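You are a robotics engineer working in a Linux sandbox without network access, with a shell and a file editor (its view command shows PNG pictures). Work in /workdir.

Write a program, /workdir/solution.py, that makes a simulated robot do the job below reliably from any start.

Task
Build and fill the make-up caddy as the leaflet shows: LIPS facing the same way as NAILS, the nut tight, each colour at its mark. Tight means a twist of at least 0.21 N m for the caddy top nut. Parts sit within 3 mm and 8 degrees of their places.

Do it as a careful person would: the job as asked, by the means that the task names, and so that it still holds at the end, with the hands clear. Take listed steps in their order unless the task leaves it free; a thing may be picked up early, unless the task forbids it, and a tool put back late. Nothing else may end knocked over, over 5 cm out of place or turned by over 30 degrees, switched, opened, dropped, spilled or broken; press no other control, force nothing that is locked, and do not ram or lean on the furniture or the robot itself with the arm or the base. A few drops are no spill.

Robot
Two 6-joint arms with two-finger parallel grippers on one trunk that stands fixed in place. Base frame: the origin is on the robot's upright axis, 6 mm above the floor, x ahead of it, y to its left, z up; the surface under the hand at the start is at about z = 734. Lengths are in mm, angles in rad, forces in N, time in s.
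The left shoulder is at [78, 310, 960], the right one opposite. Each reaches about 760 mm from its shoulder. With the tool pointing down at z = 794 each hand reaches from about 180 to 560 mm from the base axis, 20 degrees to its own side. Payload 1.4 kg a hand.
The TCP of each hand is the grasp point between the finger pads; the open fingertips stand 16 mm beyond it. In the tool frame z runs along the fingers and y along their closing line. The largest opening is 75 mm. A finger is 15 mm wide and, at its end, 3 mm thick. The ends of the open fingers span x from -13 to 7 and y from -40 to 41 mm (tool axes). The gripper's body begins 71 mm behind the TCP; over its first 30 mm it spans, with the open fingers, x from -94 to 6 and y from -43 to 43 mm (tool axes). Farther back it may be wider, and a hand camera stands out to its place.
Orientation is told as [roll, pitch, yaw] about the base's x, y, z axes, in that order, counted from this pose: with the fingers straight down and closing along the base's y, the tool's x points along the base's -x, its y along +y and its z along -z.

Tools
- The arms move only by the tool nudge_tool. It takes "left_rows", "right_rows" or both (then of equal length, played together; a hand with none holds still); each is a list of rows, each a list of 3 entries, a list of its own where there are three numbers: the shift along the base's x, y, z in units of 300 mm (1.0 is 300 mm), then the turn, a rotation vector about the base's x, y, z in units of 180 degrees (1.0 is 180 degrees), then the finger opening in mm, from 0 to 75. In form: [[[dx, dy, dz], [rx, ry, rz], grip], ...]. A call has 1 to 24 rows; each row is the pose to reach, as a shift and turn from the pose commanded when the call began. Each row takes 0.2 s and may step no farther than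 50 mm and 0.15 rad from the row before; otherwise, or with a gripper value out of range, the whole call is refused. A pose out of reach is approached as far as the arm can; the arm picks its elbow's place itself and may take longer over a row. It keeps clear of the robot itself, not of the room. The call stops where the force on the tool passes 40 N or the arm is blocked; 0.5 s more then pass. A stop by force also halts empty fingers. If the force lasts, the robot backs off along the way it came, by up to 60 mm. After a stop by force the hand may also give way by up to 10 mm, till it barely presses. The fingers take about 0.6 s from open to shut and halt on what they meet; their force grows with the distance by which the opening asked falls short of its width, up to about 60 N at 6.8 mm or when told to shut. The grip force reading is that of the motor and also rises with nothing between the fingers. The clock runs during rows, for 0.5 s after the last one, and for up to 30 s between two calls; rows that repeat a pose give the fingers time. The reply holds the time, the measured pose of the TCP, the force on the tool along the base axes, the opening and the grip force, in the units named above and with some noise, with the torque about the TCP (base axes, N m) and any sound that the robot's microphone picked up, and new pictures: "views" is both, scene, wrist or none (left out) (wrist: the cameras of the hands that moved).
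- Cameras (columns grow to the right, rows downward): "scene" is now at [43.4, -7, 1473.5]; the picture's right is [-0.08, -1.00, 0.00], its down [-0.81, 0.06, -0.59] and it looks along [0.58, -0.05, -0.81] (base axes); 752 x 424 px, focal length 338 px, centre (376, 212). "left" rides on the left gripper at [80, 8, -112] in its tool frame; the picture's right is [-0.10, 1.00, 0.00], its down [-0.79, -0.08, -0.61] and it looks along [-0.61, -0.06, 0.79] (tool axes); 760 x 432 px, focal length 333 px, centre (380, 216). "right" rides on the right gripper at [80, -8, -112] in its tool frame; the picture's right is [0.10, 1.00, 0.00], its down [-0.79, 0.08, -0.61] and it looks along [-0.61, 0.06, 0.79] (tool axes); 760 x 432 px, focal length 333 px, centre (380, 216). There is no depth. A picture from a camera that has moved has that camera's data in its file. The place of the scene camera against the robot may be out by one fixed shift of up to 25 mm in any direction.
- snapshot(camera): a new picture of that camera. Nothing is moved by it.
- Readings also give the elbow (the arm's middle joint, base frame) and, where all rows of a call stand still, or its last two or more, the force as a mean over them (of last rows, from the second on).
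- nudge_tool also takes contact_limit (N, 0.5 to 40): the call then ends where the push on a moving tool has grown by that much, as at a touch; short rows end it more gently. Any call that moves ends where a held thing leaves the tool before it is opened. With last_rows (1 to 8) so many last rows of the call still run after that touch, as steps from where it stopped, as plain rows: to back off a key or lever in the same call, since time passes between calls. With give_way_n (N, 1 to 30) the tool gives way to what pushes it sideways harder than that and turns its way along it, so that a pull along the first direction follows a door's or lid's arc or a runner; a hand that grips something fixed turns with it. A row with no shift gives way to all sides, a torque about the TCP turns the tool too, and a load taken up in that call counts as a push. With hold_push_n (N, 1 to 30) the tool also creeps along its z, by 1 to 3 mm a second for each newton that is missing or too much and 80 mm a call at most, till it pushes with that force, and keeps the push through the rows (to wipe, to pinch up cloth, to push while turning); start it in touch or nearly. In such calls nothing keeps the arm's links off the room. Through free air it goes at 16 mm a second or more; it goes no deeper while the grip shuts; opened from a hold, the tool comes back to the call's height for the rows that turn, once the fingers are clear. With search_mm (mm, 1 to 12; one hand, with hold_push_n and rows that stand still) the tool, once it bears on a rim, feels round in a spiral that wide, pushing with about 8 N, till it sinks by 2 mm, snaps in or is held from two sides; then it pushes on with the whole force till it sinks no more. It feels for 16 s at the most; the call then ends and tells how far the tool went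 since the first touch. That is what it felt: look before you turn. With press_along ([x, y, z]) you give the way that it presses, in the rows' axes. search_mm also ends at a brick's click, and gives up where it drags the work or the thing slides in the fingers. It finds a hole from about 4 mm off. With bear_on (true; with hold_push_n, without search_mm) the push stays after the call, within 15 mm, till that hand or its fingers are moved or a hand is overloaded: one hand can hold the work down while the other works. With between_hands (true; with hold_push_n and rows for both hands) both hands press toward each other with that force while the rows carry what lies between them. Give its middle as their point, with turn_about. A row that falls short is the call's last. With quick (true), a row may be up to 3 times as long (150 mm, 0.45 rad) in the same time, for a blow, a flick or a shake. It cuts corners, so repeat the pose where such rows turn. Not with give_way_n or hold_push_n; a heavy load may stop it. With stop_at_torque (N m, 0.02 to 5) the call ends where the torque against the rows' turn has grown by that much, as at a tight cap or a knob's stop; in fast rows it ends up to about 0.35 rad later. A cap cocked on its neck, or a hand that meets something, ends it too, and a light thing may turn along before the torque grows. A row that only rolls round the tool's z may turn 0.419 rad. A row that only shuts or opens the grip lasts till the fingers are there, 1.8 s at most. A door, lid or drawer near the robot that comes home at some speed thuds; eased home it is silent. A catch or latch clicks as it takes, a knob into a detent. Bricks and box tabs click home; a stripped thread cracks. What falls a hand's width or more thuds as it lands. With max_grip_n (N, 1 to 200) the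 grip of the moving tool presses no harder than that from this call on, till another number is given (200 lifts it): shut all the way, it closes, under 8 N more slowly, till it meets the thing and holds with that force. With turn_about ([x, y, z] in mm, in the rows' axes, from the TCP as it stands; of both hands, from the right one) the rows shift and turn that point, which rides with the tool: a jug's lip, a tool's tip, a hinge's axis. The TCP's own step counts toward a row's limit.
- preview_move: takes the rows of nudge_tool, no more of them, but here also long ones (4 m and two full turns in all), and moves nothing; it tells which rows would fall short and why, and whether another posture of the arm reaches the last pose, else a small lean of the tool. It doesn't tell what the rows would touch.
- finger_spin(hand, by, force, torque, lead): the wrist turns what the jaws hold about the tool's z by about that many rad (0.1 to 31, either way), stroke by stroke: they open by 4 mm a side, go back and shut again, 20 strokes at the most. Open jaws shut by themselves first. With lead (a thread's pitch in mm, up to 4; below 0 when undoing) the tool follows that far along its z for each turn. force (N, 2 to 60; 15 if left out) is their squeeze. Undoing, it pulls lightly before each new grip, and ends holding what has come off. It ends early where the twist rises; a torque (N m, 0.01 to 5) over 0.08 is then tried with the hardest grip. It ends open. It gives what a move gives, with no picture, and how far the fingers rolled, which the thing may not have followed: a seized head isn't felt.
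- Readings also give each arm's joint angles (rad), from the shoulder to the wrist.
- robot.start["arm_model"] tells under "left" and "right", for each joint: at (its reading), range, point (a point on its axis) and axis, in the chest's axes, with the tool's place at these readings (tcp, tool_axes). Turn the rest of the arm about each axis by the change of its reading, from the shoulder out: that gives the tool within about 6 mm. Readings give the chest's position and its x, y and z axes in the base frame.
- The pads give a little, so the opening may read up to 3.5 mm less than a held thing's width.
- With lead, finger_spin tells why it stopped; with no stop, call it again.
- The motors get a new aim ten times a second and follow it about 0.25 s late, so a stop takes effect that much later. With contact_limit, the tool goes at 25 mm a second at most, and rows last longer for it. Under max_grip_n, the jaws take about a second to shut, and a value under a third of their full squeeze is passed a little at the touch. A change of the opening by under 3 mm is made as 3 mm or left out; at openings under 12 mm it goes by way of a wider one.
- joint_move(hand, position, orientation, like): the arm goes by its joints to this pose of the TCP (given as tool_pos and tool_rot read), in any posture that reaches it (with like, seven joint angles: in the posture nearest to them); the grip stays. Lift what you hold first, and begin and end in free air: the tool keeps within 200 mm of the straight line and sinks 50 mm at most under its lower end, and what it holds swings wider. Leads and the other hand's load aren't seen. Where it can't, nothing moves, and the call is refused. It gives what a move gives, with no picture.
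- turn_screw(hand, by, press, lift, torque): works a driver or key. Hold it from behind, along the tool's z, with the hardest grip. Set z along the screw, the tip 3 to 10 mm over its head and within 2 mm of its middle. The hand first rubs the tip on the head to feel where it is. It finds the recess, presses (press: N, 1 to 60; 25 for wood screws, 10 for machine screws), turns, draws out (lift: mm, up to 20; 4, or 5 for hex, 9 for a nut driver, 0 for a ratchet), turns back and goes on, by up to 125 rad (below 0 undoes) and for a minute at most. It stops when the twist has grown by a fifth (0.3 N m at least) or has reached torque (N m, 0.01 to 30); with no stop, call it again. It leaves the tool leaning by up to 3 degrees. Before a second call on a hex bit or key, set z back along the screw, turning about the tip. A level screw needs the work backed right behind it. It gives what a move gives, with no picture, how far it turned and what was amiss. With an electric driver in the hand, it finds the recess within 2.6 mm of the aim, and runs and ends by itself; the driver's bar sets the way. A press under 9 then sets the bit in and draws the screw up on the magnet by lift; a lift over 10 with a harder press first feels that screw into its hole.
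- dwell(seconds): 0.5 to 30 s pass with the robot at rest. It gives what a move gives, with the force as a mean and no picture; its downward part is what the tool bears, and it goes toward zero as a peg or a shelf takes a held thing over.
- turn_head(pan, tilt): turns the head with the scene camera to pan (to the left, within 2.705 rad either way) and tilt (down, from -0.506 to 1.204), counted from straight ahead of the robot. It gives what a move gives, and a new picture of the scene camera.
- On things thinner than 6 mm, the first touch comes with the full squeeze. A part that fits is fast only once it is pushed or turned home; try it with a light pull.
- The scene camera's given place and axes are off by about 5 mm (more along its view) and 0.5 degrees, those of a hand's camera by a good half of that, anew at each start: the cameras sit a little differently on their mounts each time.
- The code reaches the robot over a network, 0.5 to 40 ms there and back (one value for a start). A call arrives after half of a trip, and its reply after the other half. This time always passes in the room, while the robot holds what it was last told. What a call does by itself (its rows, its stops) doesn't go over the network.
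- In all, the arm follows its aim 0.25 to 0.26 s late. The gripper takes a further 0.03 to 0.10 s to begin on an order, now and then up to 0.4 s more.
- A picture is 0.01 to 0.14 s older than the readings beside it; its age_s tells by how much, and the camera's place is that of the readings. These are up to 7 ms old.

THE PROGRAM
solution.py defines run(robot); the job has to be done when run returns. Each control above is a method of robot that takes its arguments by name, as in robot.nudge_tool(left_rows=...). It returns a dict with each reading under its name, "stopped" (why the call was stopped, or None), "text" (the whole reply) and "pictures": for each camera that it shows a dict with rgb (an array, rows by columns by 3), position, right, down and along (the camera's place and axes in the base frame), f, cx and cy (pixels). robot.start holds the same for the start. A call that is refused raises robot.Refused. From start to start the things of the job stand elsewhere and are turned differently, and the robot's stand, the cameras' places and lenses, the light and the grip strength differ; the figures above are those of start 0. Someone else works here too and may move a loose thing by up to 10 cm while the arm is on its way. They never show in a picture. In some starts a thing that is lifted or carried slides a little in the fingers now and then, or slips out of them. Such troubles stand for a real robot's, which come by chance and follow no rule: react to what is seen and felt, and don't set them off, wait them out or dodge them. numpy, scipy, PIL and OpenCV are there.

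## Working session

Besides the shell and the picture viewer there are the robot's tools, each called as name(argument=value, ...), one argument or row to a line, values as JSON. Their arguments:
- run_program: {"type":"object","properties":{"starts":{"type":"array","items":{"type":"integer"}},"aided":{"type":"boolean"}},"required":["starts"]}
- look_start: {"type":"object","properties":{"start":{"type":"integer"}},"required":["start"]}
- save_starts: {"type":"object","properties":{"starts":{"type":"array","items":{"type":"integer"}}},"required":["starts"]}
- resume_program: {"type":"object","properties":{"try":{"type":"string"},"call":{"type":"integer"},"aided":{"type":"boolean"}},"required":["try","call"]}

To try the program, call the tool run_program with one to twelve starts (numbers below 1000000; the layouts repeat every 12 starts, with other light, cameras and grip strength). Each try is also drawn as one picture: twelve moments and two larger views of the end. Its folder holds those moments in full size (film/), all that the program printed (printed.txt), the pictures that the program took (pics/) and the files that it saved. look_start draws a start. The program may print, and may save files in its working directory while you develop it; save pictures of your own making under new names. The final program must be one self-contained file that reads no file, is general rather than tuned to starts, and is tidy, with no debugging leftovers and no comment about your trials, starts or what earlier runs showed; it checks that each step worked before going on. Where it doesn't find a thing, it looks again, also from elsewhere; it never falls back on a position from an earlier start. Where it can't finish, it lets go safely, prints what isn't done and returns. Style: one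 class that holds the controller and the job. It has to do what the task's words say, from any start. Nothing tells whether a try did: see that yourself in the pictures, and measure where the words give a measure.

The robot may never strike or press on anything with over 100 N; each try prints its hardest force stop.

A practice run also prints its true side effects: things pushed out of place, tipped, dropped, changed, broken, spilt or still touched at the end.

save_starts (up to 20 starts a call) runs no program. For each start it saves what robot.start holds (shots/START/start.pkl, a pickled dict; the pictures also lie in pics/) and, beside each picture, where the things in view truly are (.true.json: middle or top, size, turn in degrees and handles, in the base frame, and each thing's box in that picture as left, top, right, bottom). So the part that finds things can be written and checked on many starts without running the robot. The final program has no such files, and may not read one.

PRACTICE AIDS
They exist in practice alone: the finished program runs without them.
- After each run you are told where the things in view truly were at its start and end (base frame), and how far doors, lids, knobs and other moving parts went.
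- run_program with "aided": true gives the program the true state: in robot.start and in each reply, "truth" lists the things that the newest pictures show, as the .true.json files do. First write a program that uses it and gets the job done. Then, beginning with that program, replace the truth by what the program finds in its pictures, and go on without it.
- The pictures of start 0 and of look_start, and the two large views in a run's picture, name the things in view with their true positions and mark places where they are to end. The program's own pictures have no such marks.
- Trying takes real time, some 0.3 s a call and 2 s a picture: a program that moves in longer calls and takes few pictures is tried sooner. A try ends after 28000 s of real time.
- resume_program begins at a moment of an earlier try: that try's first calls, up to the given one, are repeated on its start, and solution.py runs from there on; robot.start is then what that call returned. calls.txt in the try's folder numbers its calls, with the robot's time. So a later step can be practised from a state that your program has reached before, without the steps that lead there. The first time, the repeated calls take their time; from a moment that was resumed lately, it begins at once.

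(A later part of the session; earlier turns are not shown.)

View /workdir/v/a.png

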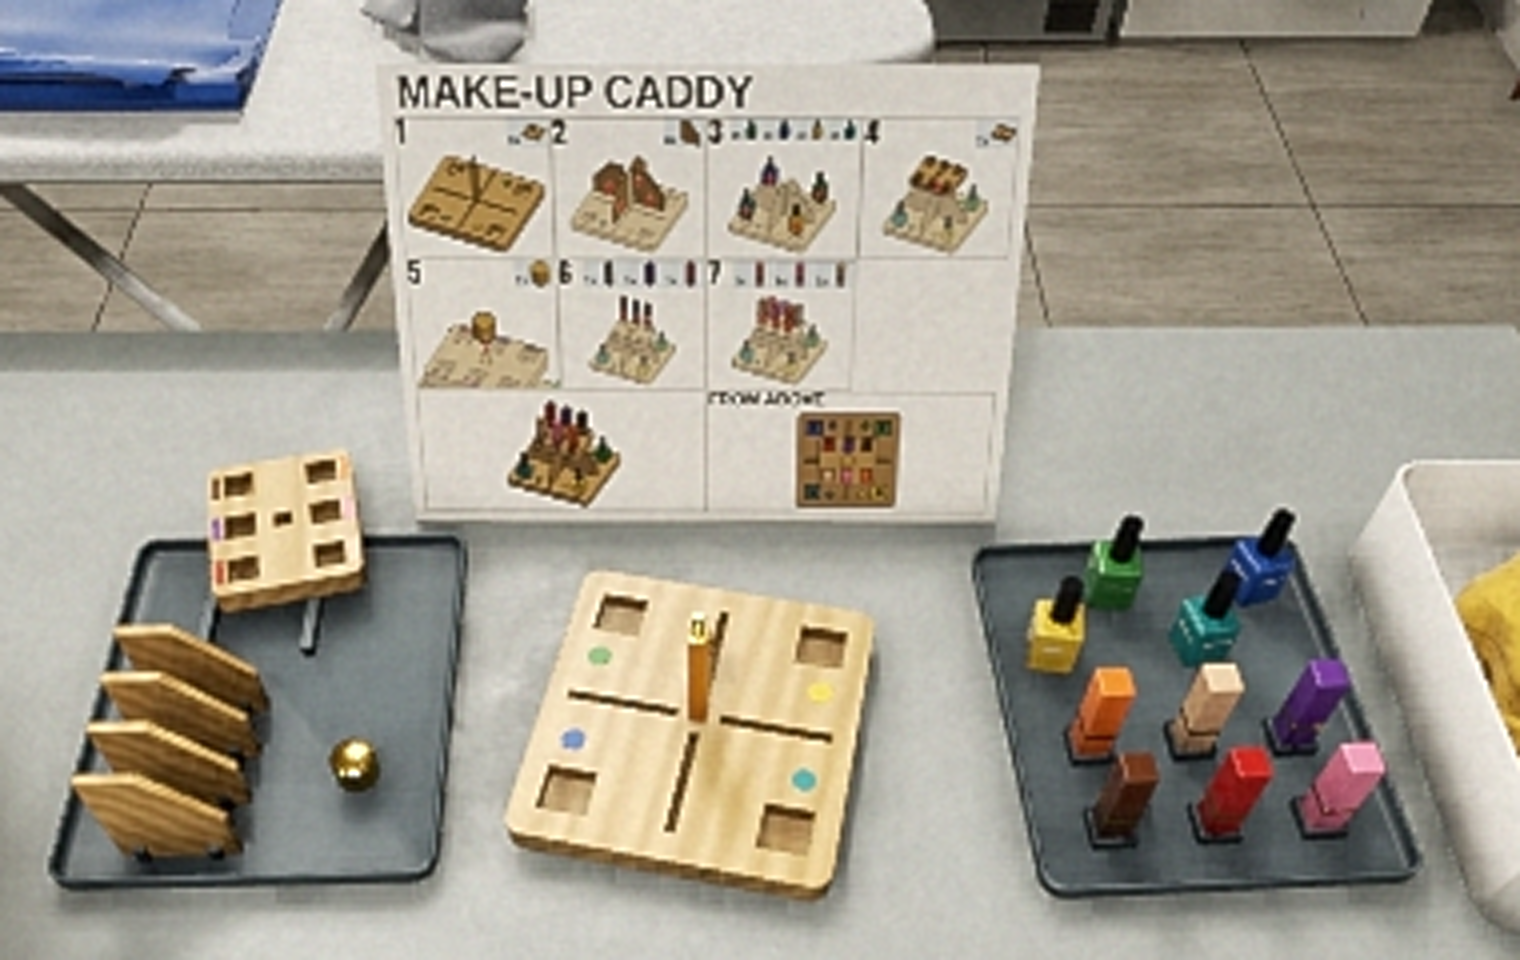

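View /workdir/v/m0.png

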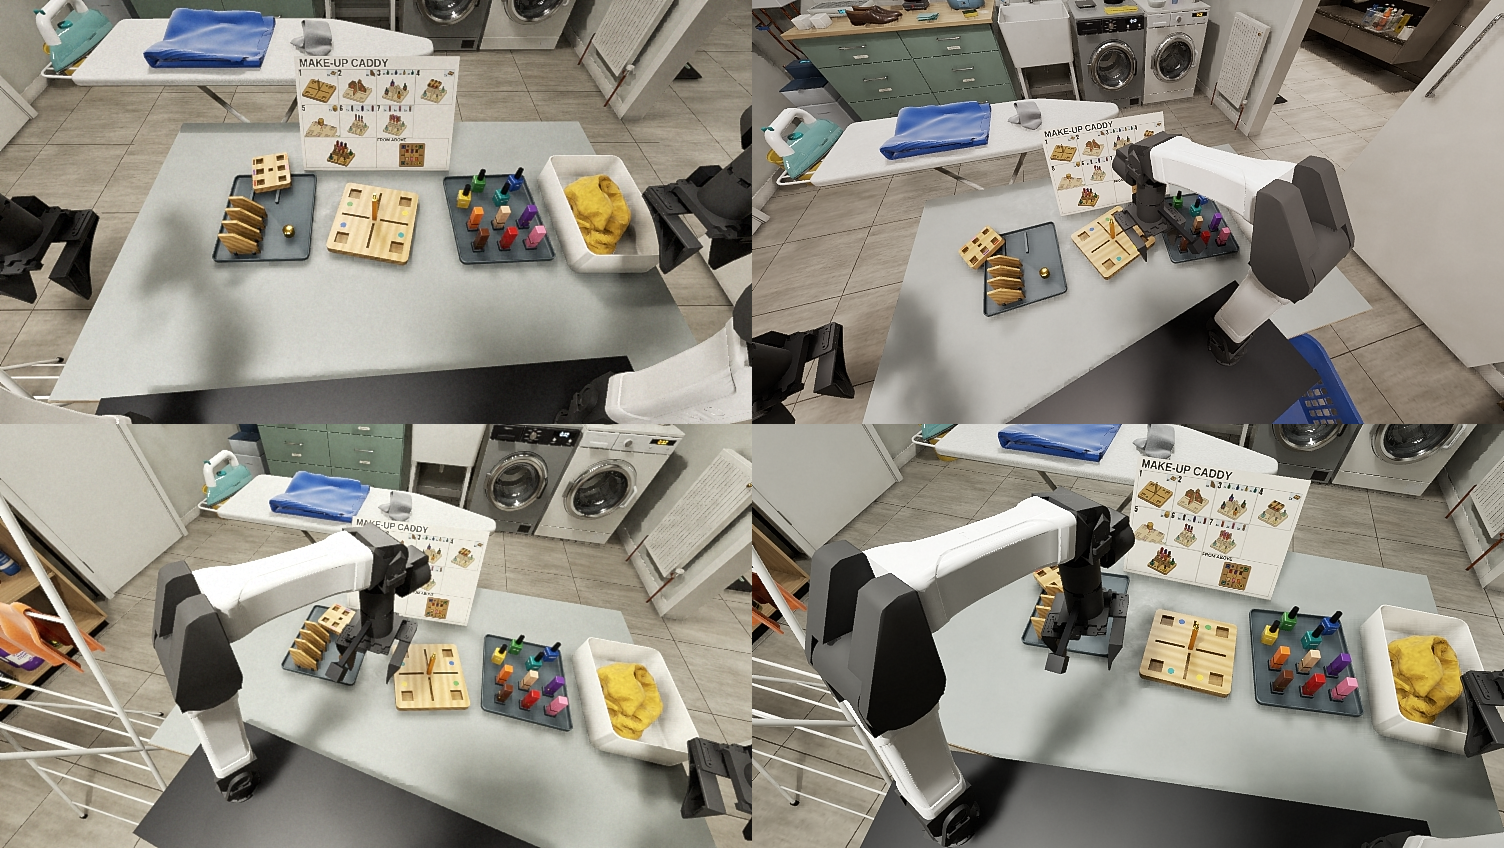

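View /workdir/v/m1.png

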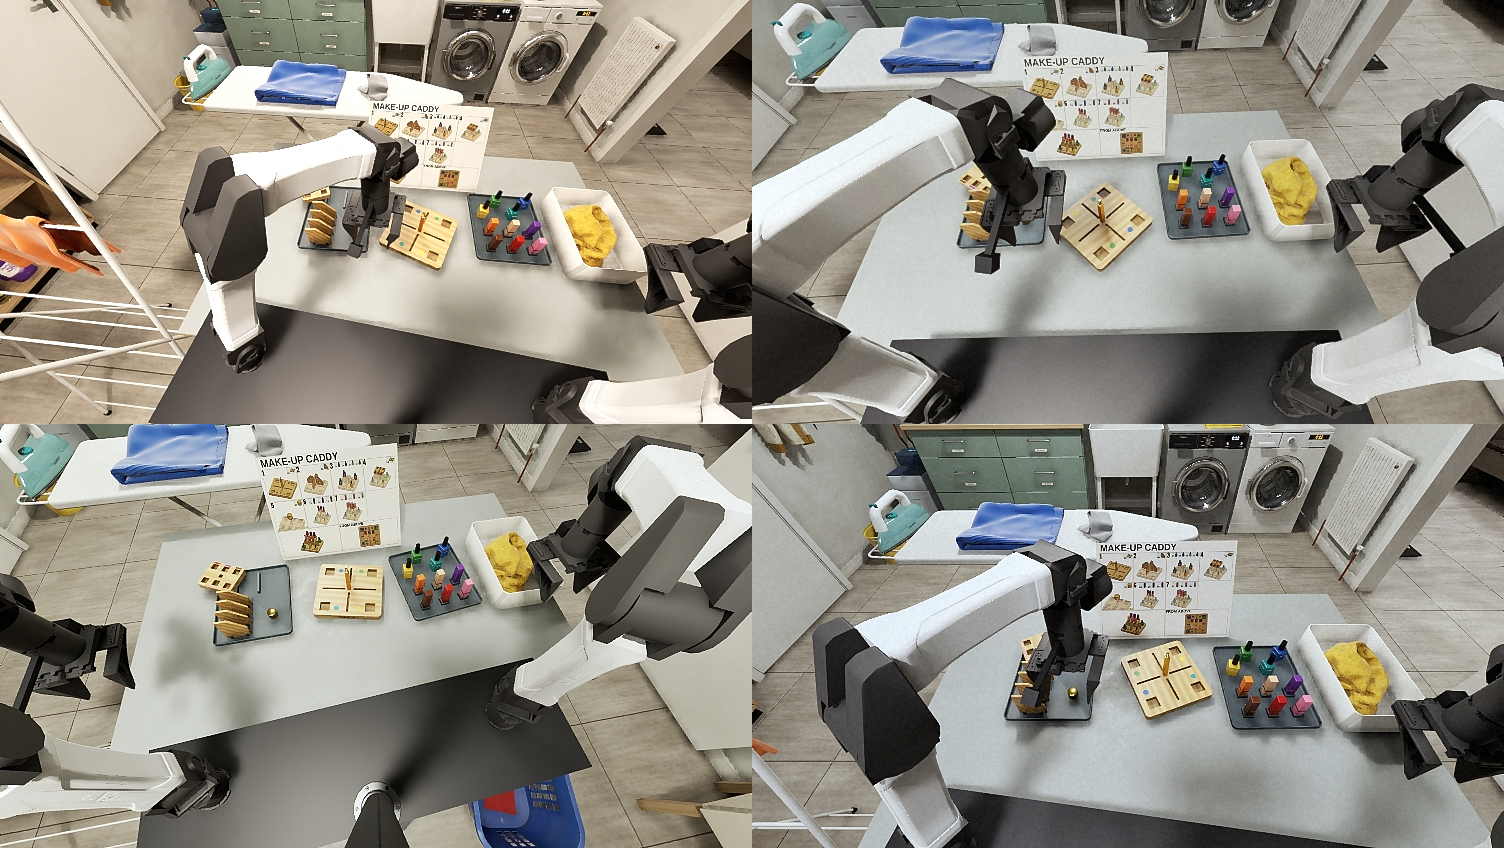

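View /workdir/v/m2.png

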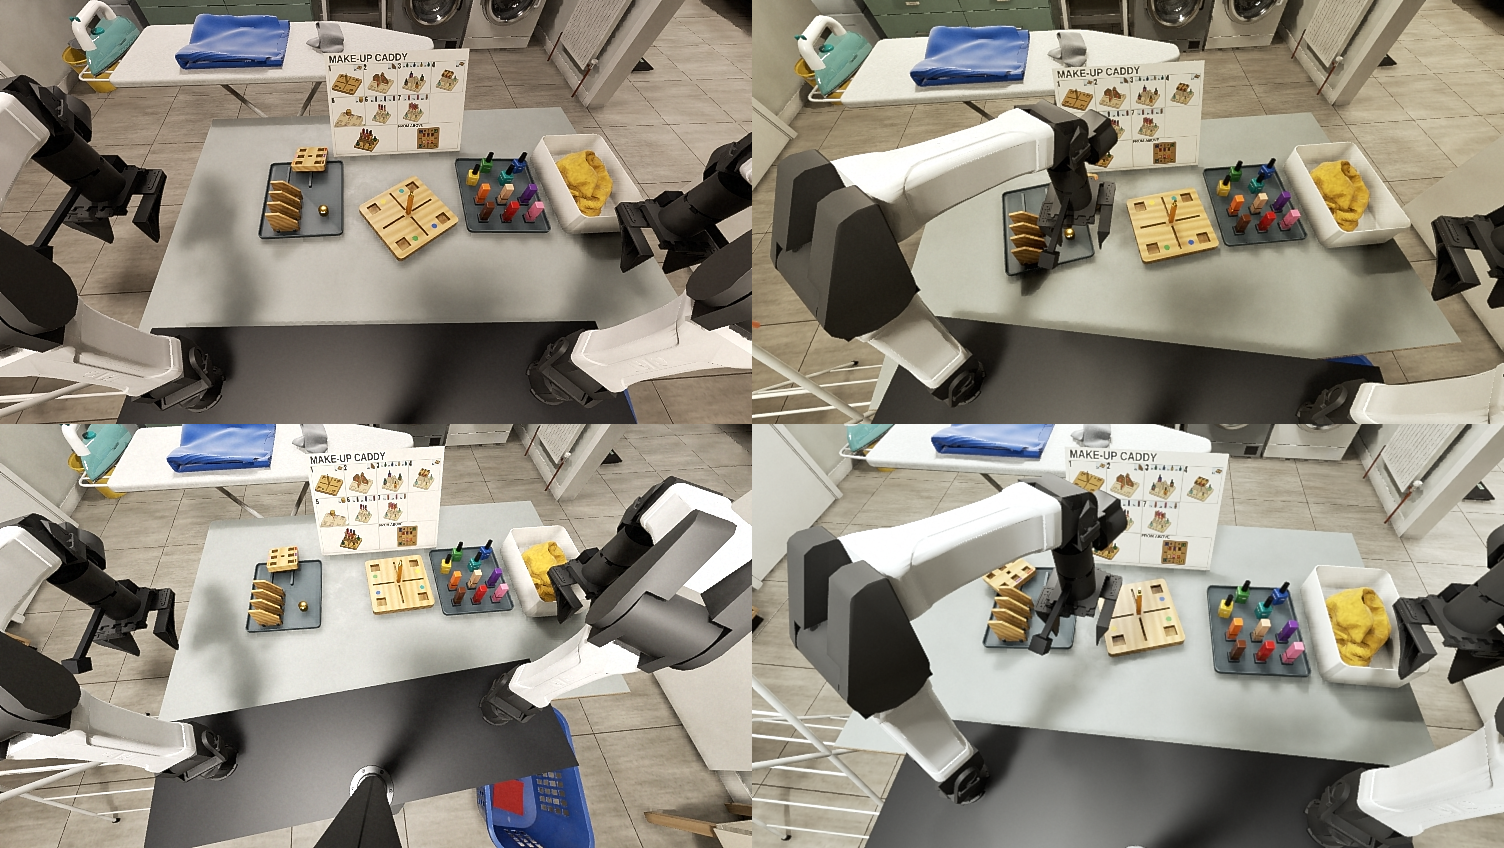

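```bash
cd /workdir; cat > dev/k1.py <<'E'
import pickle,numpy as np
from scipy.spatial.transform import Rotation as Ro
np.set_printoptions(precision=3,suppress=True,linewidth=150)
for side in('left','right'):
    P=[];A=[];T=[];X=[]
    for s in range(20):
        d=pickle.load(open(f'shots/{s}/start.pkl','rb'))
        m=d['arm_model'][side]
        p=np.array(m['point']);a=np.array(m['axis']);t=np.array(m['tcp']);x=np.array(m['tool_axes'])
        for j in range(7):
            if j==2: continue
            R=Ro.from_rotvec(-a[j]/np.linalg.norm(a[j])*m['at'][j]).as_matrix()
            c=p[j].copy()
            p[j+1:]=(p[j+1:]-c)@R.T+c;a[j+1:]=a[j+1:]@R.T;t=R@(t-c)+c;x=x@R.T
        P.append(p);A.append(a);T.append(t);X.append(x)
        if side=='left' and s<6: print(d['chest position'],d['chest axes'][0],d['pictures']['scene']['position'])
    print(np.hstack([np.mean(P,0),np.std(P,0),np.mean(A,0)]));print(np.mean(T,0),np.std(T,0));print(np.mean(X,0))
    for s in range(3):
        d=pickle.load(open(f'shots/{s}/start.pkl','rb'))
        R=Ro.from_euler('xyz',d[side+'_tool_rot']).as_matrix()@np.diag([-1,1,-1]);c=d['pictures'][side]
        print(R.T@(np.array(c['position'])-d[side+'_tool_pos']),R.T@c['right'],R.T@c['down'],R.T@c['along'],c.keys())
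E
python3 dev/k1.py
```

```text
[0.0, -0.0, 959.9] [1.0, -0.0003, 0.0] [  43.4   -7.  1473.5]
[0.1, 0.2, 960.0] [1.0, 0.0, 0.0] [  37.1  -45.6 1479.5]
[0.0, -0.3, 960.0] [1.0, 0.0, 0.0] [  40.3   33.3 1476.7]
[0.0, 0.0, 959.8] [1.0, -0.0004, 0.0] [  41.1   12.2 1471.7]
[0.1, -0.1, 960.1] [1.0, 0.0, 0.0] [  43.8   16.3 1475.3]
[-0.1, 0.1, 960.0] [1.0, -0.0005, 0.0] [  38.8   -1.9 1468.5]
[[ 60.    300.    -40.9     0.      0.      0.      0.      0.     -1.   ]
 [ 80.002 299.973  -0.      0.026   0.033   0.      0.      1.      0.   ]
 [ 80.002 299.973  -0.      0.026   0.033   0.      0.      0.      0.   ]
 [ 79.999 299.972 263.991   0.03    0.028   0.03    0.      1.     -0.   ]
 [ 19.991 299.978 508.982   0.051   0.031   0.053   0.      1.     -0.   ]
 [-19.516 300.006 582.976   0.061   0.035   0.053  -1.      0.     -0.   ]
 [ 19.977 264.696 582.972   0.068   0.06    0.071   0.      1.      0.   ]]
[ 63.974 133.714 582.972] [0.067 0.052 0.069]
[[ 1. -0.  0.]
 [-0.  0.  1.]
 [-0. -1. -0.]]
[  81.328    7.375 -110.626] [-0.099  0.995 -0.   ] [-0.787 -0.079 -0.612] [-0.609 -0.06   0.79 ] dict_keys(['position', 'right', 'down', 'along', 'f', 'cx', 'cy', 'age_s', 'rgb'])
[  81.471    7.158 -110.535] [-0.1    0.995 -0.002] [-0.787 -0.08  -0.612] [-0.609 -0.06   0.791] dict_keys(['position', 'right', 'down', 'along', 'f', 'cx', 'cy', 'age_s', 'rgb'])
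[  81.337    7.302 -110.831] [-0.097  0.995 -0.001] [-0.787 -0.077 -0.613] [-0.61  -0.059  0.79 ] dict_keys(['position', 'right', 'down', 'along', 'f', 'cx', 'cy', 'age_s', 'rgb'])
[[  60.    -300.     -40.9      0.       0.       0.       0.       0.       1.   ]
 [  79.998 -299.981   -0.       0.028    0.025    0.      -0.       1.       0.   ]
 [  79.998 -299.981   -0.       0.028    0.025    0.       0.       0.       0.   ]
 [  80.    -299.98   264.006    0.03     0.032    0.025   -0.       1.       0.   ]
 [  20.005 -299.992  509.006    0.054    0.019    0.054   -0.       1.       0.   ]
 [ -19.499 -300.     583.005    0.064    0.027    0.072    1.       0.       0.   ]
 [  20.006 -264.699  583.015    0.062    0.058    0.095   -0.       1.       0.   ]]
[  63.997 -133.695  583.01 ] [0.064 0.04  0.086]
[[ 1.  0.  0.]
 [ 0.  0. -1.]
 [-0.  1.  0.]]
[  79.758   -6.748 -110.971] [0.098 0.995 0.001] [-0.787  0.078 -0.612] [-0.609  0.059  0.791] dict_keys(['position', 'right', 'down', 'along', 'f', 'cx', 'cy', 'age_s', 'rgb'])
[  79.744   -7.032 -110.737] [ 0.094  0.996 -0.001] [-0.787  0.074 -0.612] [-0.609  0.058  0.791] dict_keys(['position', 'right', 'down', 'along', 'f', 'cx', 'cy', 'age_s', 'rgb'])
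[  79.704   -6.768 -111.07 ] [ 0.098  0.995 -0.001] [-0.787  0.077 -0.612] [-0.609  0.061  0.791] dict_keys(['position', 'right', 'down', 'along', 'f', 'cx', 'cy', 'age_s', 'rgb'])
```

```bash
cd /workdir; cat > dev/kin.py <<'E'
import numpy as np
from scipy.spatial.transform import Rotation as Ro
DOWN=np.diag([-1.,1.,-1.])
LIM=np.array([[-2.58309,3.01942],[-1.53589,2.05949],[0.03491,3.05433],[-1.53589,1.53589],[0.03491,3.10669],[-2.05949,2.05949]])
def rv(v): return Ro.from_rotvec(v).as_matrix()
def lg(R): return Ro.from_matrix(R).as_rotvec()
def Rz(a): return rv([0,0,a])
def Ry(a): return rv([0,a,0])
def Rx(a): return rv([a,0,0])
def T(R=np.eye(3),p=(0,0,0)):
    M=np.eye(4);M[:3,:3]=R;M[:3,3]=p;return M
def inv(M): return T(M[:3,:3].T,-M[:3,:3].T@M[:3,3])
def fk(side,q):
    s=1 if side=='left' else -1
    M=T(Rz(-s*q[0]),(60,300*s,960))@T(Ry(q[1]),(20,0,0))@T(Ry(q[2]),(0,0,264))@T(Ry(q[3]),(-60,0,245))@T(Rx(-s*q[4]),(0,0,74))@T(Ry(q[5]))
    return M@T(np.array([[1,0,0],[0,0,s],[0,-s,0.]]).T,(44,-166.3*s,0))
def ik(side,M):
    s=1 if side=='left' else -1
    W=M[:3,3]-44*M[:3,0]-166.3*M[:3,2]-np.array([60,300*s,960])
    h=np.arctan2(W[1],W[0]);R=Rz(-h)@M[:3,:3];z=R[:,2]
    q5=np.arccos(np.clip(-s*z[1],-1,1));th=np.arctan2(z[0],z[2])%(2*np.pi)
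    r=np.hypot(W[0],W[1])-20-74*np.sin(th);v=W[2]-74*np.cos(th)
    L=np.hypot(60,245);c=(r*r+v*v-264**2-L*L)/(2*264*L)
    if abs(c)>1: return None
    e=np.arccos(c);q2=np.arctan2(r,v)-np.arctan2(L*np.sin(e),264+L*c);q3=e+np.arctan2(60,245)
    x=(Ry(th)@Rx(-s*q5)).T@R[:,0]
    return np.array([-s*h,q2,q3,th-q2-q3,q5,np.arctan2(-x[2],x[0])])
def ok(q,m=0.0): return q is not None and (q>LIM[:,0]+m).all() and (q<LIM[:,1]-m).all()
def pose(r,side): return T(Ro.from_euler('xyz',r[side+'_tool_rot']).as_matrix()@DOWN,r[side+'_tool_pos'])
def joints(r,side): return np.array(r[side+'_joint angles'])[[0,1,3,4,5,6]]
def campose(c): 
    R=np.array([c['right'],c['down'],c['along']]).T;u,_,v=np.linalg.svd(R);return T(u@v,c['position'])
def tool(p,yaw=0,tilt=0,spin=0,roll=0):
    d=np.radians
    return T(Rz(d(yaw))@Ry(-d(tilt))@Rx(d(roll))@Rz(d(spin))@DOWN,p)
E
cat > dev/exlib.py <<'E'
import pickle,time
class X:
    def __init__(s,robot):
        s.r=robot;s.last=robot.start;s.cmd={h:pose(s.last,h) for h in('left','right')};s.grip={'left':75,'right':75};s.log=[('start',None,s.last,dict(s.cmd))]
    def call(s,name,tag=None,**k):
        r=getattr(s.r,name)(**k);s.log.append((name,tag,r,dict(s.cmd)))
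        if 'left_tool_pos' in r or 'right_tool_pos' in r: s.last={**s.last,**r}
        return r
    def go(s,h,M,grip=None,step=40,rstep=.13,hold=0,tag=None,**k):
        if grip is not None: s.grip[h]=grip
        while True:
            A=s.cmd[h];d=M[:3,3]-A[:3,3];w=lg(M[:3,:3]@A[:3,:3].T)
            n=max(1,int(np.ceil(max(np.linalg.norm(d)/step,np.linalg.norm(w)/rstep))));m=min(n,24-hold)
            rows=[[list(d*i/n/300),list(w*i/n/np.pi),s.grip[h]] for i in list(range(1,m+1))+[m]*hold]
            s.cmd[h]=T(rv(w*m/n)@A[:3,:3],A[:3,3]+d*m/n)
            r=s.call('nudge_tool',tag,**{h+'_rows':rows},**k)
            if r['stopped']: print('STOP',r['text']);return r
            if m==n: return r
    def snap(s,c,tag=None): return s.call('snapshot',tag,camera=c)
    def save(s): pickle.dump(s.log,open('log.pkl','wb'))
E
cat > dev/e1.py <<'E'
def run(robot):
    np.set_printoptions(precision=3,suppress=True,linewidth=150)
    x=X(robot)
    try:
        for h in('left','right'): print(fk(h,joints(x.last,h))-pose(x.last,h), ik(h,pose(x.last,h))-joints(x.last,h))
        def v(h,M):
            t=time.time();q=ik(h,M);print('q',q,ok(q))
            r=x.go(h,M);print(pose(r,h)[:3,3]-M[:3,3],joints(r,h)-(q if q is not None else 0),time.time()-t);s=x.snap(h);return r,s
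        r,s=v('left',tool([430,285,900],0,0));print(r['text'],list(r),s['text'],list(s))
        print(robot.preview_move(left_rows=[[[0,0,0],[0,0,0],75],[[1,0,0],[0,0,0],75]]))
        v('left',tool([520,240,880],90,0))
        v('left',tool([450,170,830],0,0))
        v('left',tool([660,246,860],0,40))
        v('left',tool([450,30,900],-40,0))
        v('left',tool([400,60,820],-40,0))
        v('left',tool([400,60,950],-40,0))
        x.go('left',tool([280,440,1000]))
        v('right',tool([400,-340,880],0,0))
        v('right',tool([520,-340,880],0,10))
        v('right',tool([480,-170,900],70,10))
        v('right',tool([600,-60,1000],0,40))
        v('right',tool([670,30,940],0,45))
        v('right',tool([670,-130,940],0,45))
        r=x.call('turn_head',pan=0,tilt=1.0);print(r['text']);print(r.get('truth'))
    finally: x.save()
E
cat dev/kin.py dev/exlib.py dev/e1.py > solution.py
```

```text
(no output)
```

run_program(
  starts=[0],
  aided=true,
)

```text
start 0: the program ran to its end; ended at 29 s after 29 calls; force stops 0; side effects: none; picture: runs/002_start0/film.png
truly, at the start (base frame, mm): caddy base middle [544.0, -30.0, 796.0], turned -16.0 degrees; caddy divider middle [478.0, 287.0, 782.0], turned -93.0 degrees; caddy divider middle [513.0, 286.0, 782.0], turned -93.0 degrees; caddy divider middle [548.0, 284.0, 782.0], turned -93.0 degrees; caddy divider middle [583.0, 283.0, 782.0], turned -93.0 degrees; teal nail varnish middle [584.0, -369.0, 777.0], turned -83.0 degrees; yellow nail varnish middle [586.0, -269.0, 777.0], turned -103.0 degrees; blue nail varnish middle [633.0, -420.0, 777.0], turned -76.0 degrees; green nail varnish middle [635.0, -320.0, 777.0], turned -96.0 degrees; caddy top tier middle [720.0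, 246.0, 761.0], turned 9.0 degrees; beige square lipstick middle [510.0, -342.0, 777.0], turned -91.0 degrees; pink square lipstick middle [448.0, -406.0, 777.0], turned -91.0 degrees; orange square lipstick middle [511.0, -277.0, 777.0], turned -91.0 degrees; red square lipstick middle [450.0, -341.0, 777.0], turned -91.0 degrees; purple square lipstick middle [508.0, -407.0, 777.0], turned -91.0 degrees; brown square lipstick middle [451.0, -276.0, 777.0], turned -91.0 degrees
truly, at the end (base frame, mm): caddy base middle [544.0, -30.0, 796.0], turned -16.0 degrees; caddy divider middle [478.0, 287.0, 782.0], turned -93.0 degrees; caddy divider middle [513.0, 286.0, 782.0], turned -93.0 degrees; caddy divider middle [548.0, 284.0, 782.0], turned -93.0 degrees; caddy divider middle [583.0, 283.0, 782.0], turned -93.0 degrees; teal nail varnish middle [584.0, -369.0, 777.0], turned -83.0 degrees; yellow nail varnish middle [586.0, -269.0, 777.0], turned -103.0 degrees; blue nail varnish middle [633.0, -420.0, 777.0], turned -76.0 degrees; green nail varnish middle [635.0, -320.0, 777.0], turned -96.0 degrees; caddy top tier middle [720.0, 246.0, 761.0], turned 9.0 degrees; beige square lipstick middle [510.0, -342.0, 777.0], turned -91.0 degrees; pink square lipstick middle [448.0, -406.0, 777.0], turned -91.0 degrees; orange square lipstick middle [511.0, -277.0, 777.0], turned -91.0 degrees; red square lipstick middle [450.0, -341.0, 777.0], turned -91.0 degrees; purple square lipstick middle [508.0, -407.0, 777.0], turned -91.0 degrees; brown square lipstick middle [451.0, -276.0, 777.0], turned -91.0 degrees
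2, 1174.1]
chest position: [0.0, -0.0, 959.9]
chest axes: [[1.0, 0.0, 0.0], [0.0, 1.0, 0.0], [0.0, 0.0, 1.0]]
head pan, tilt: [0.0, 1.0]
[{'name': 'caddy base', 'centre': [544.0, -30.0, 796.0], 'size': [210.0, 200.0, 124.0], 'yaw': -16.0, 'tilt': 0, 'foot_top_z': [734.0, 858.0]}, {'name': 'caddy divider', 'centre': [478.0, 287.0, 782.0], 'size': [72.0, 6.0, 85.0], 'yaw': -93.0, 'tilt': 0, 'foot_top_z': [740.0, 825.0]}, {'name': 'caddy divider', 'centre': [513.0, 286.0, 782.0], 'size': [72.0, 6.0, 85.0], 'yaw': -93.0, 'tilt': 0, 'foot_top_z': [740.0, 825.0]}, {'name': 'caddy divider', 'centre': [548.0, 284.0, 782.0], 'size': [72.0, 6.0, 85.0], 'yaw': -93.0, 'tilt': 0, 'foot_top_z': [740.0, 825.0]}, {'name': 'caddy divider', 'centre': [583.0, 283.0, 782.0], 'size': [72.0, 6.0, 85.0], 'yaw': -93.0, 'tilt': 0, 'foot_top_z': [740.0, 825.0]}, {'name': 'teal nail varnish', 'centre': [584.0, -369.0, 777.0], 'size': [30.0, 30.0, 74.0], 'yaw': -83.0, 'tilt': 0, 'foot_top_z': [740.0, 814.0]}, {'name': 'yellow nail varnish', 'centre': [586.0, -269.0, 777.0], 'size': [30.0, 30.0, 74.0], 'yaw': -103.0, 'tilt': 0, 'foot_top_z': [740.0, 814.0]}, {'name': 'blue nail varnish', 'centre': [633.0, -420.0, 777.0], 'size': [30.0, 30.0, 74.0], 'yaw': -76.0, 'tilt': 0, 'foot_top_z': [740.0, 814.0]}, {'name': 'green nail varnish', 'centre': [635.0, -320.0, 777.0], 'size': [30.0, 30.0, 74.0], 'yaw': -96.0, 'tilt': 0, 'foot_top_z': [740.0, 814.0]}, {'name': 'caddy top tier', 'centre': [720.0, 246.0, 761.0], 'size': [120.0, 100.0, 18.0], 'yaw': 9.0, 'tilt': 0, 'foot_top_z': [752.0, 770.0]}, {'name': 'beige square lipstick', 'centre': [510.0, -342.0, 777.0], 'size': [20.0, 20.0, 74.0], 'yaw': -91.0, 'tilt': 0, 'foot_top_z': [740.0, 814.0]}, {'name': 'pink square lipstick', 'centre': [448.0, -406.0, 777.0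], 'size': [20.0, 20.0, 74.0], 'yaw': -91.0, 'tilt': 0, 'foot_top_z': [740.0, 814.0]}, {'name': 'orange square lipstick', 'centre': [511.0, -277.0, 777.0], 'size': [20.0, 20.0, 74.0], 'yaw': -91.0, 'tilt': 0, 'foot_top_z': [740.0, 814.0]}, {'name': 'red square lipstick', 'centre': [450.0, -341.0, 777.0], 'size': [20.0, 20.0, 74.0], 'yaw': -91.0, 'tilt': 0, 'foot_top_z': [740.0, 814.0]}, {'name': 'purple square lipstick', 'centre': [508.0, -407.0, 777.0], 'size': [20.0, 20.0, 74.0], 'yaw': -91.0, 'tilt': 0, 'foot_top_z': [740.0, 814.0]}, {'name': 'brown square lipstick', 'centre': [451.0, -276.0, 777.0], 'size': [20.0, 20.0, 74.0], 'yaw': -91.0, 'tilt': 0, 'foot_top_z': [740.0, 814.0]}]
```

```bash
cd /workdir; ls runs/002_start0 runs/002_start0/pics | tr '\n' ' '; head -c 5000 runs/002_start0/printed.txt; head -5 runs/002_start0/calls.txt | cut -c1-200
cat > dev/mont.py <<'E'
import sys,cv2,numpy as np
def mont(ims,cols=2,out='v/a.png',sc=1):
    ims=[cv2.resize(i,None,fx=sc,fy=sc,interpolation=cv2.INTER_AREA if sc<1 else cv2.INTER_CUBIC) if sc!=1 else i for i in ims]
    h=max(i.shape[0] for i in ims);w=max(i.shape[1] for i in ims);rows=(len(ims)+cols-1)//cols
    o=np.zeros((rows*h,cols*w,3),np.uint8)
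    for k,i in enumerate(ims): o[k//cols*h:k//cols*h+i.shape[0],k%cols*w:k%cols*w+i.shape[1]]=i
    cv2.imwrite(out,o)
if __name__=='__main__':
    mont([cv2.imread(f) for f in sys.argv[4:]],int(sys.argv[2]),sys.argv[1],float(sys.argv[3]))
E
python3 dev/mont.py v/a.png 2 1 $(ls runs/002_start0/pics/*left.png | tail -7 | head -6);python3 dev/mont.py v/b.png 2 1 $(ls runs/002_start0/pics/*right.png | tail -6)
```

```text
runs/002_start0: calls.txt film film.png log.pkl pics printed.txt solution.py  runs/002_start0/pics: 000_left.json 000_left.png 000_right.json 000_right.png 000_scene.json 000_scene.png 002_left.json 002_left.png 006_left.json 006_left.png 008_left.json 008_left.png 010_left.json 010_left.png 013_left.json 013_left.png 015_left.json 015_left.png 017_left.json 017_left.png 021_right.json 021_right.png 023_right.json 023_right.png 026_right.json 026_right.png 028_right.json 028_right.png 030_right.json 030_right.png 032_right.json 032_right.png 033_scene.json 033_scene.png [[ 0.     0.    -0.    -0.311]
 [ 0.    -0.     0.001  0.31 ]
 [ 0.     0.001  0.    -0.152]
 [ 0.     0.     0.     0.   ]] [ 0.001  0.001 -0.002  0.001 -0.001  0.001]
[[ 0.     0.    -0.001  0.172]
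 [ 0.     0.     0.     0.084]
 [ 0.001  0.     0.    -0.302]
 [ 0.     0.     0.     0.   ]] [-0.001 -0.001 -0.     0.    -0.    -0.001]
q [0.036 0.583 1.388 1.171 1.571 0.036] True
[-6.3  0.1  5.2] [-0.001 -0.019  0.01   0.019 -0.004 -0.003] 1.00559663772583
t: 1.9
left_tool_pos: [423.7, 285.1, 905.2]
left_tool_rot: [-0.003, 0.01, -0.003]
left_contact_force: [-4.1, 0.6, -0.8]
left_ft_torque: [0.01, 0.05, -0.01]
left_finger_gap: 75.1
left_grip_force: 0.2
left_joint angles: [0.035, 0.564, 0.0, 1.398, 1.19, 1.567, 0.033]
left_elbow: [221.0, 294.0, 1183.1]
right_tool_pos: [248.8, -482.8, 1024.9]
right_tool_rot: [-0.014, 0.007, -0.003]
right_contact_force: [-0.5, -0.3, 0.4]
right_ft_torque: [-0.01, 0.02, 0.04]
right_finger_gap: 75.1
right_grip_force: 0.0
right_joint angles: [-0.658, 0.103, 0.0, 1.541, 1.496, 1.587, -0.654]
right_elbow: [97.0, -329.2, 1222.9]
left joints allow a turn about the tool's z of: [2.094, -2.094]
chest position: [0.0, -0.0, 959.9]
chest axes: [[1.0, 0.0, 0.0], [0.0, 1.0, 0.0], [0.0, 0.0, 1.0]]
head pan, tilt: [-0.079, 0.946] ['stopped', 'text', 't', 'left_tool_pos', 'left_tool_rot', 'left_contact_force', 'left_ft_torque', 'left_finger_gap', 'left_grip_force', 'left_joint angles', 'left_elbow', 'right_tool_pos', 'right_tool_rot', 'right_contact_force', 'right_ft_torque', 'right_finger_gap', 'right_grip_force', 'right_joint angles', 'right_elbow', "left joints allow a turn about the tool's z of", 'chest position', 'chest axes', 'head pan, tilt', 'truth', 'pictures'] taken ['stopped', 'text', 'taken', 'truth', 'pictures']
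{'stopped': None, 'text': 'left hand would fall short: row 2 (row 2: joint 4 at its end (1 is at the shoulder); short by 217.0 mm and 0.0 rad; no clear posture reaches the last pose from here)', 'left hand would fall short': 'row 2 (row 2: joint 4 at its end (1 is at the shoulder); short by 217.0 mm and 0.0 rad; no clear posture reaches the last pose from here)', 'truth': [{'name': 'caddy base', 'centre': [544.0, -30.0, 796.0], 'size': [210.0, 200.0, 124.0], 'yaw': -16.0, 'tilt': 0, 'foot_top_z': [734.0, 858.0]}, {'name': 'caddy divider', 'centre': [478.0, 287.0, 782.0], 'size': [72.0, 6.0, 85.0], 'yaw': -93.0, 'tilt': 0, 'foot_top_z': [740.0, 825.0]}, {'name': 'caddy divider', 'centre': [513.0, 286.0, 782.0], 'size': [72.0, 6.0, 85.0], 'yaw': -93.0, 'tilt': 0, 'foot_top_z': [740.0, 825.0]}, {'name': 'caddy divider', 'centre': [548.0, 284.0, 782.0], 'size': [72.0, 6.0, 85.0], 'yaw': -93.0, 'tilt': 0, 'foot_top_z': [740.0, 825.0]}, {'name': 'caddy divider', 'centre': [583.0, 283.0, 782.0], 'size': [72.0, 6.0, 85.0], 'yaw': -93.0, 'tilt': 0, 'foot_top_z': [740.0, 825.0]}, {'name': 'teal nail varnish', 'centre': [584.0, -369.0, 777.0], 'size': [30.0, 30.0, 74.0], 'yaw': -83.0, 'tilt': 0, 'foot_top_z': [740.0, 814.0]}, {'name': 'yellow nail varnish', 'centre': [586.0, -269.0, 777.0], 'size': [30.0, 30.0, 74.0], 'yaw': -103.0, 'tilt': 0, 'foot_top_z': [740.0, 814.0]}, {'name': 'blue nail varnish', 'centre': [633.0, -420.0, 777.0], 'size': [30.0, 30.0, 74.0], 'yaw': -76.0, 'tilt': 0, 'foot_top_z': [740.0, 814.0]}, {'name': 'green nail varnish', 'centre': [635.0, -320.0, 777.0], 'size': [30.0, 30.0, 74.0], 'yaw': -96.0, 'tilt': 0, 'foot_top_z': [740.0, 814.0]}, {'name': 'caddy top tier', 'centre': [720.0, 246.0, 761.0], 'size': [120.0, 100.0, 18.0], 'yaw': 9.0, 'tilt': 0, 'foot_top_z':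 [752.0, 770.0]}, {'name': 'beige square lipstick', 'centre': [510.0, -342.0, 777.0], 'size': [20.0, 20.0, 74.0], 'yaw': -91.0, 'tilt': 0, 'foot_top_z': [740.0, 814.0]}, {'name': 'pink square lipstick', 'centre': [448.0, -406.0, 777.0], 'size': [20.0, 20.0, 74.0], 'yaw': -91.0, 'tilt': 0, 'foot_top_z': [740.0, 814.0]}, {'name': 'orange square lipstick', 'centre': [511.0, -277.0, 777.0], 'size': [20.0, 20.0, 74.0], 'yaw': -91.0, 'tilt': 0, 'foot_top_z': [740.0, 814.0]}, {'name': 'red square lipstick', 'centre': [450.0, -341.0, 777.0], 'size': [20.0, 20.0, 74.0], 'yaw': -91.0, 'tilt': 0, 'foot_top_z': [740.0, 814.0]}, {'name': 'purple square lipstick', 'centre': [508.0, -407.0, 777.0], 'size': [20.0, 20.0, 74.0], 'yaw': -91.0, 'tilt': 0, 'foot_top_z': [740.0, 814.0]}, {'name': 'brown square lipstick', 'centre': [451.0, -276.0, 777.0], 'size': [20.0, 20.0, 74.0], 'yaw': -91.0, 'tilt': 0, 'foot_top_z': [740.0, 814.0]}], 'pictures': {}}
q [0.035 0.799 1.107 1.236 1.571 1.606] True
[1.1 3.  4.3] [-0.007 -0.015  0.008 -0.011 -0.004 -0.014] 1.4198486804962158
q [0.291 0.81  1.289 1.042 1.571 0.291] True
[-1.4  1.5  3.1] [-0.005 -0.007  0.001  0.012 -0.004  0.009] 1.5744645595550537
q [0.102 0.942 1.039 0.465 1.636 0.078] True
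[-4.4 -2.2  3.7] [ 0.004 -0.02   0.02   0.003 -0.001  0.008] 0.9241900444030762
q None False
[19.6 20.6 -4. ] [ 0.56   1.127  0.419  1.506  1.595 -0.07 ] 1.0761828422546387
q [ 0.623  0.1 1.9 s nudge_tool
2 2.0 s snapshot
3 2.0 s preview_move
4 5.1 s nudge_tool
5 5.1 s snapshot
```

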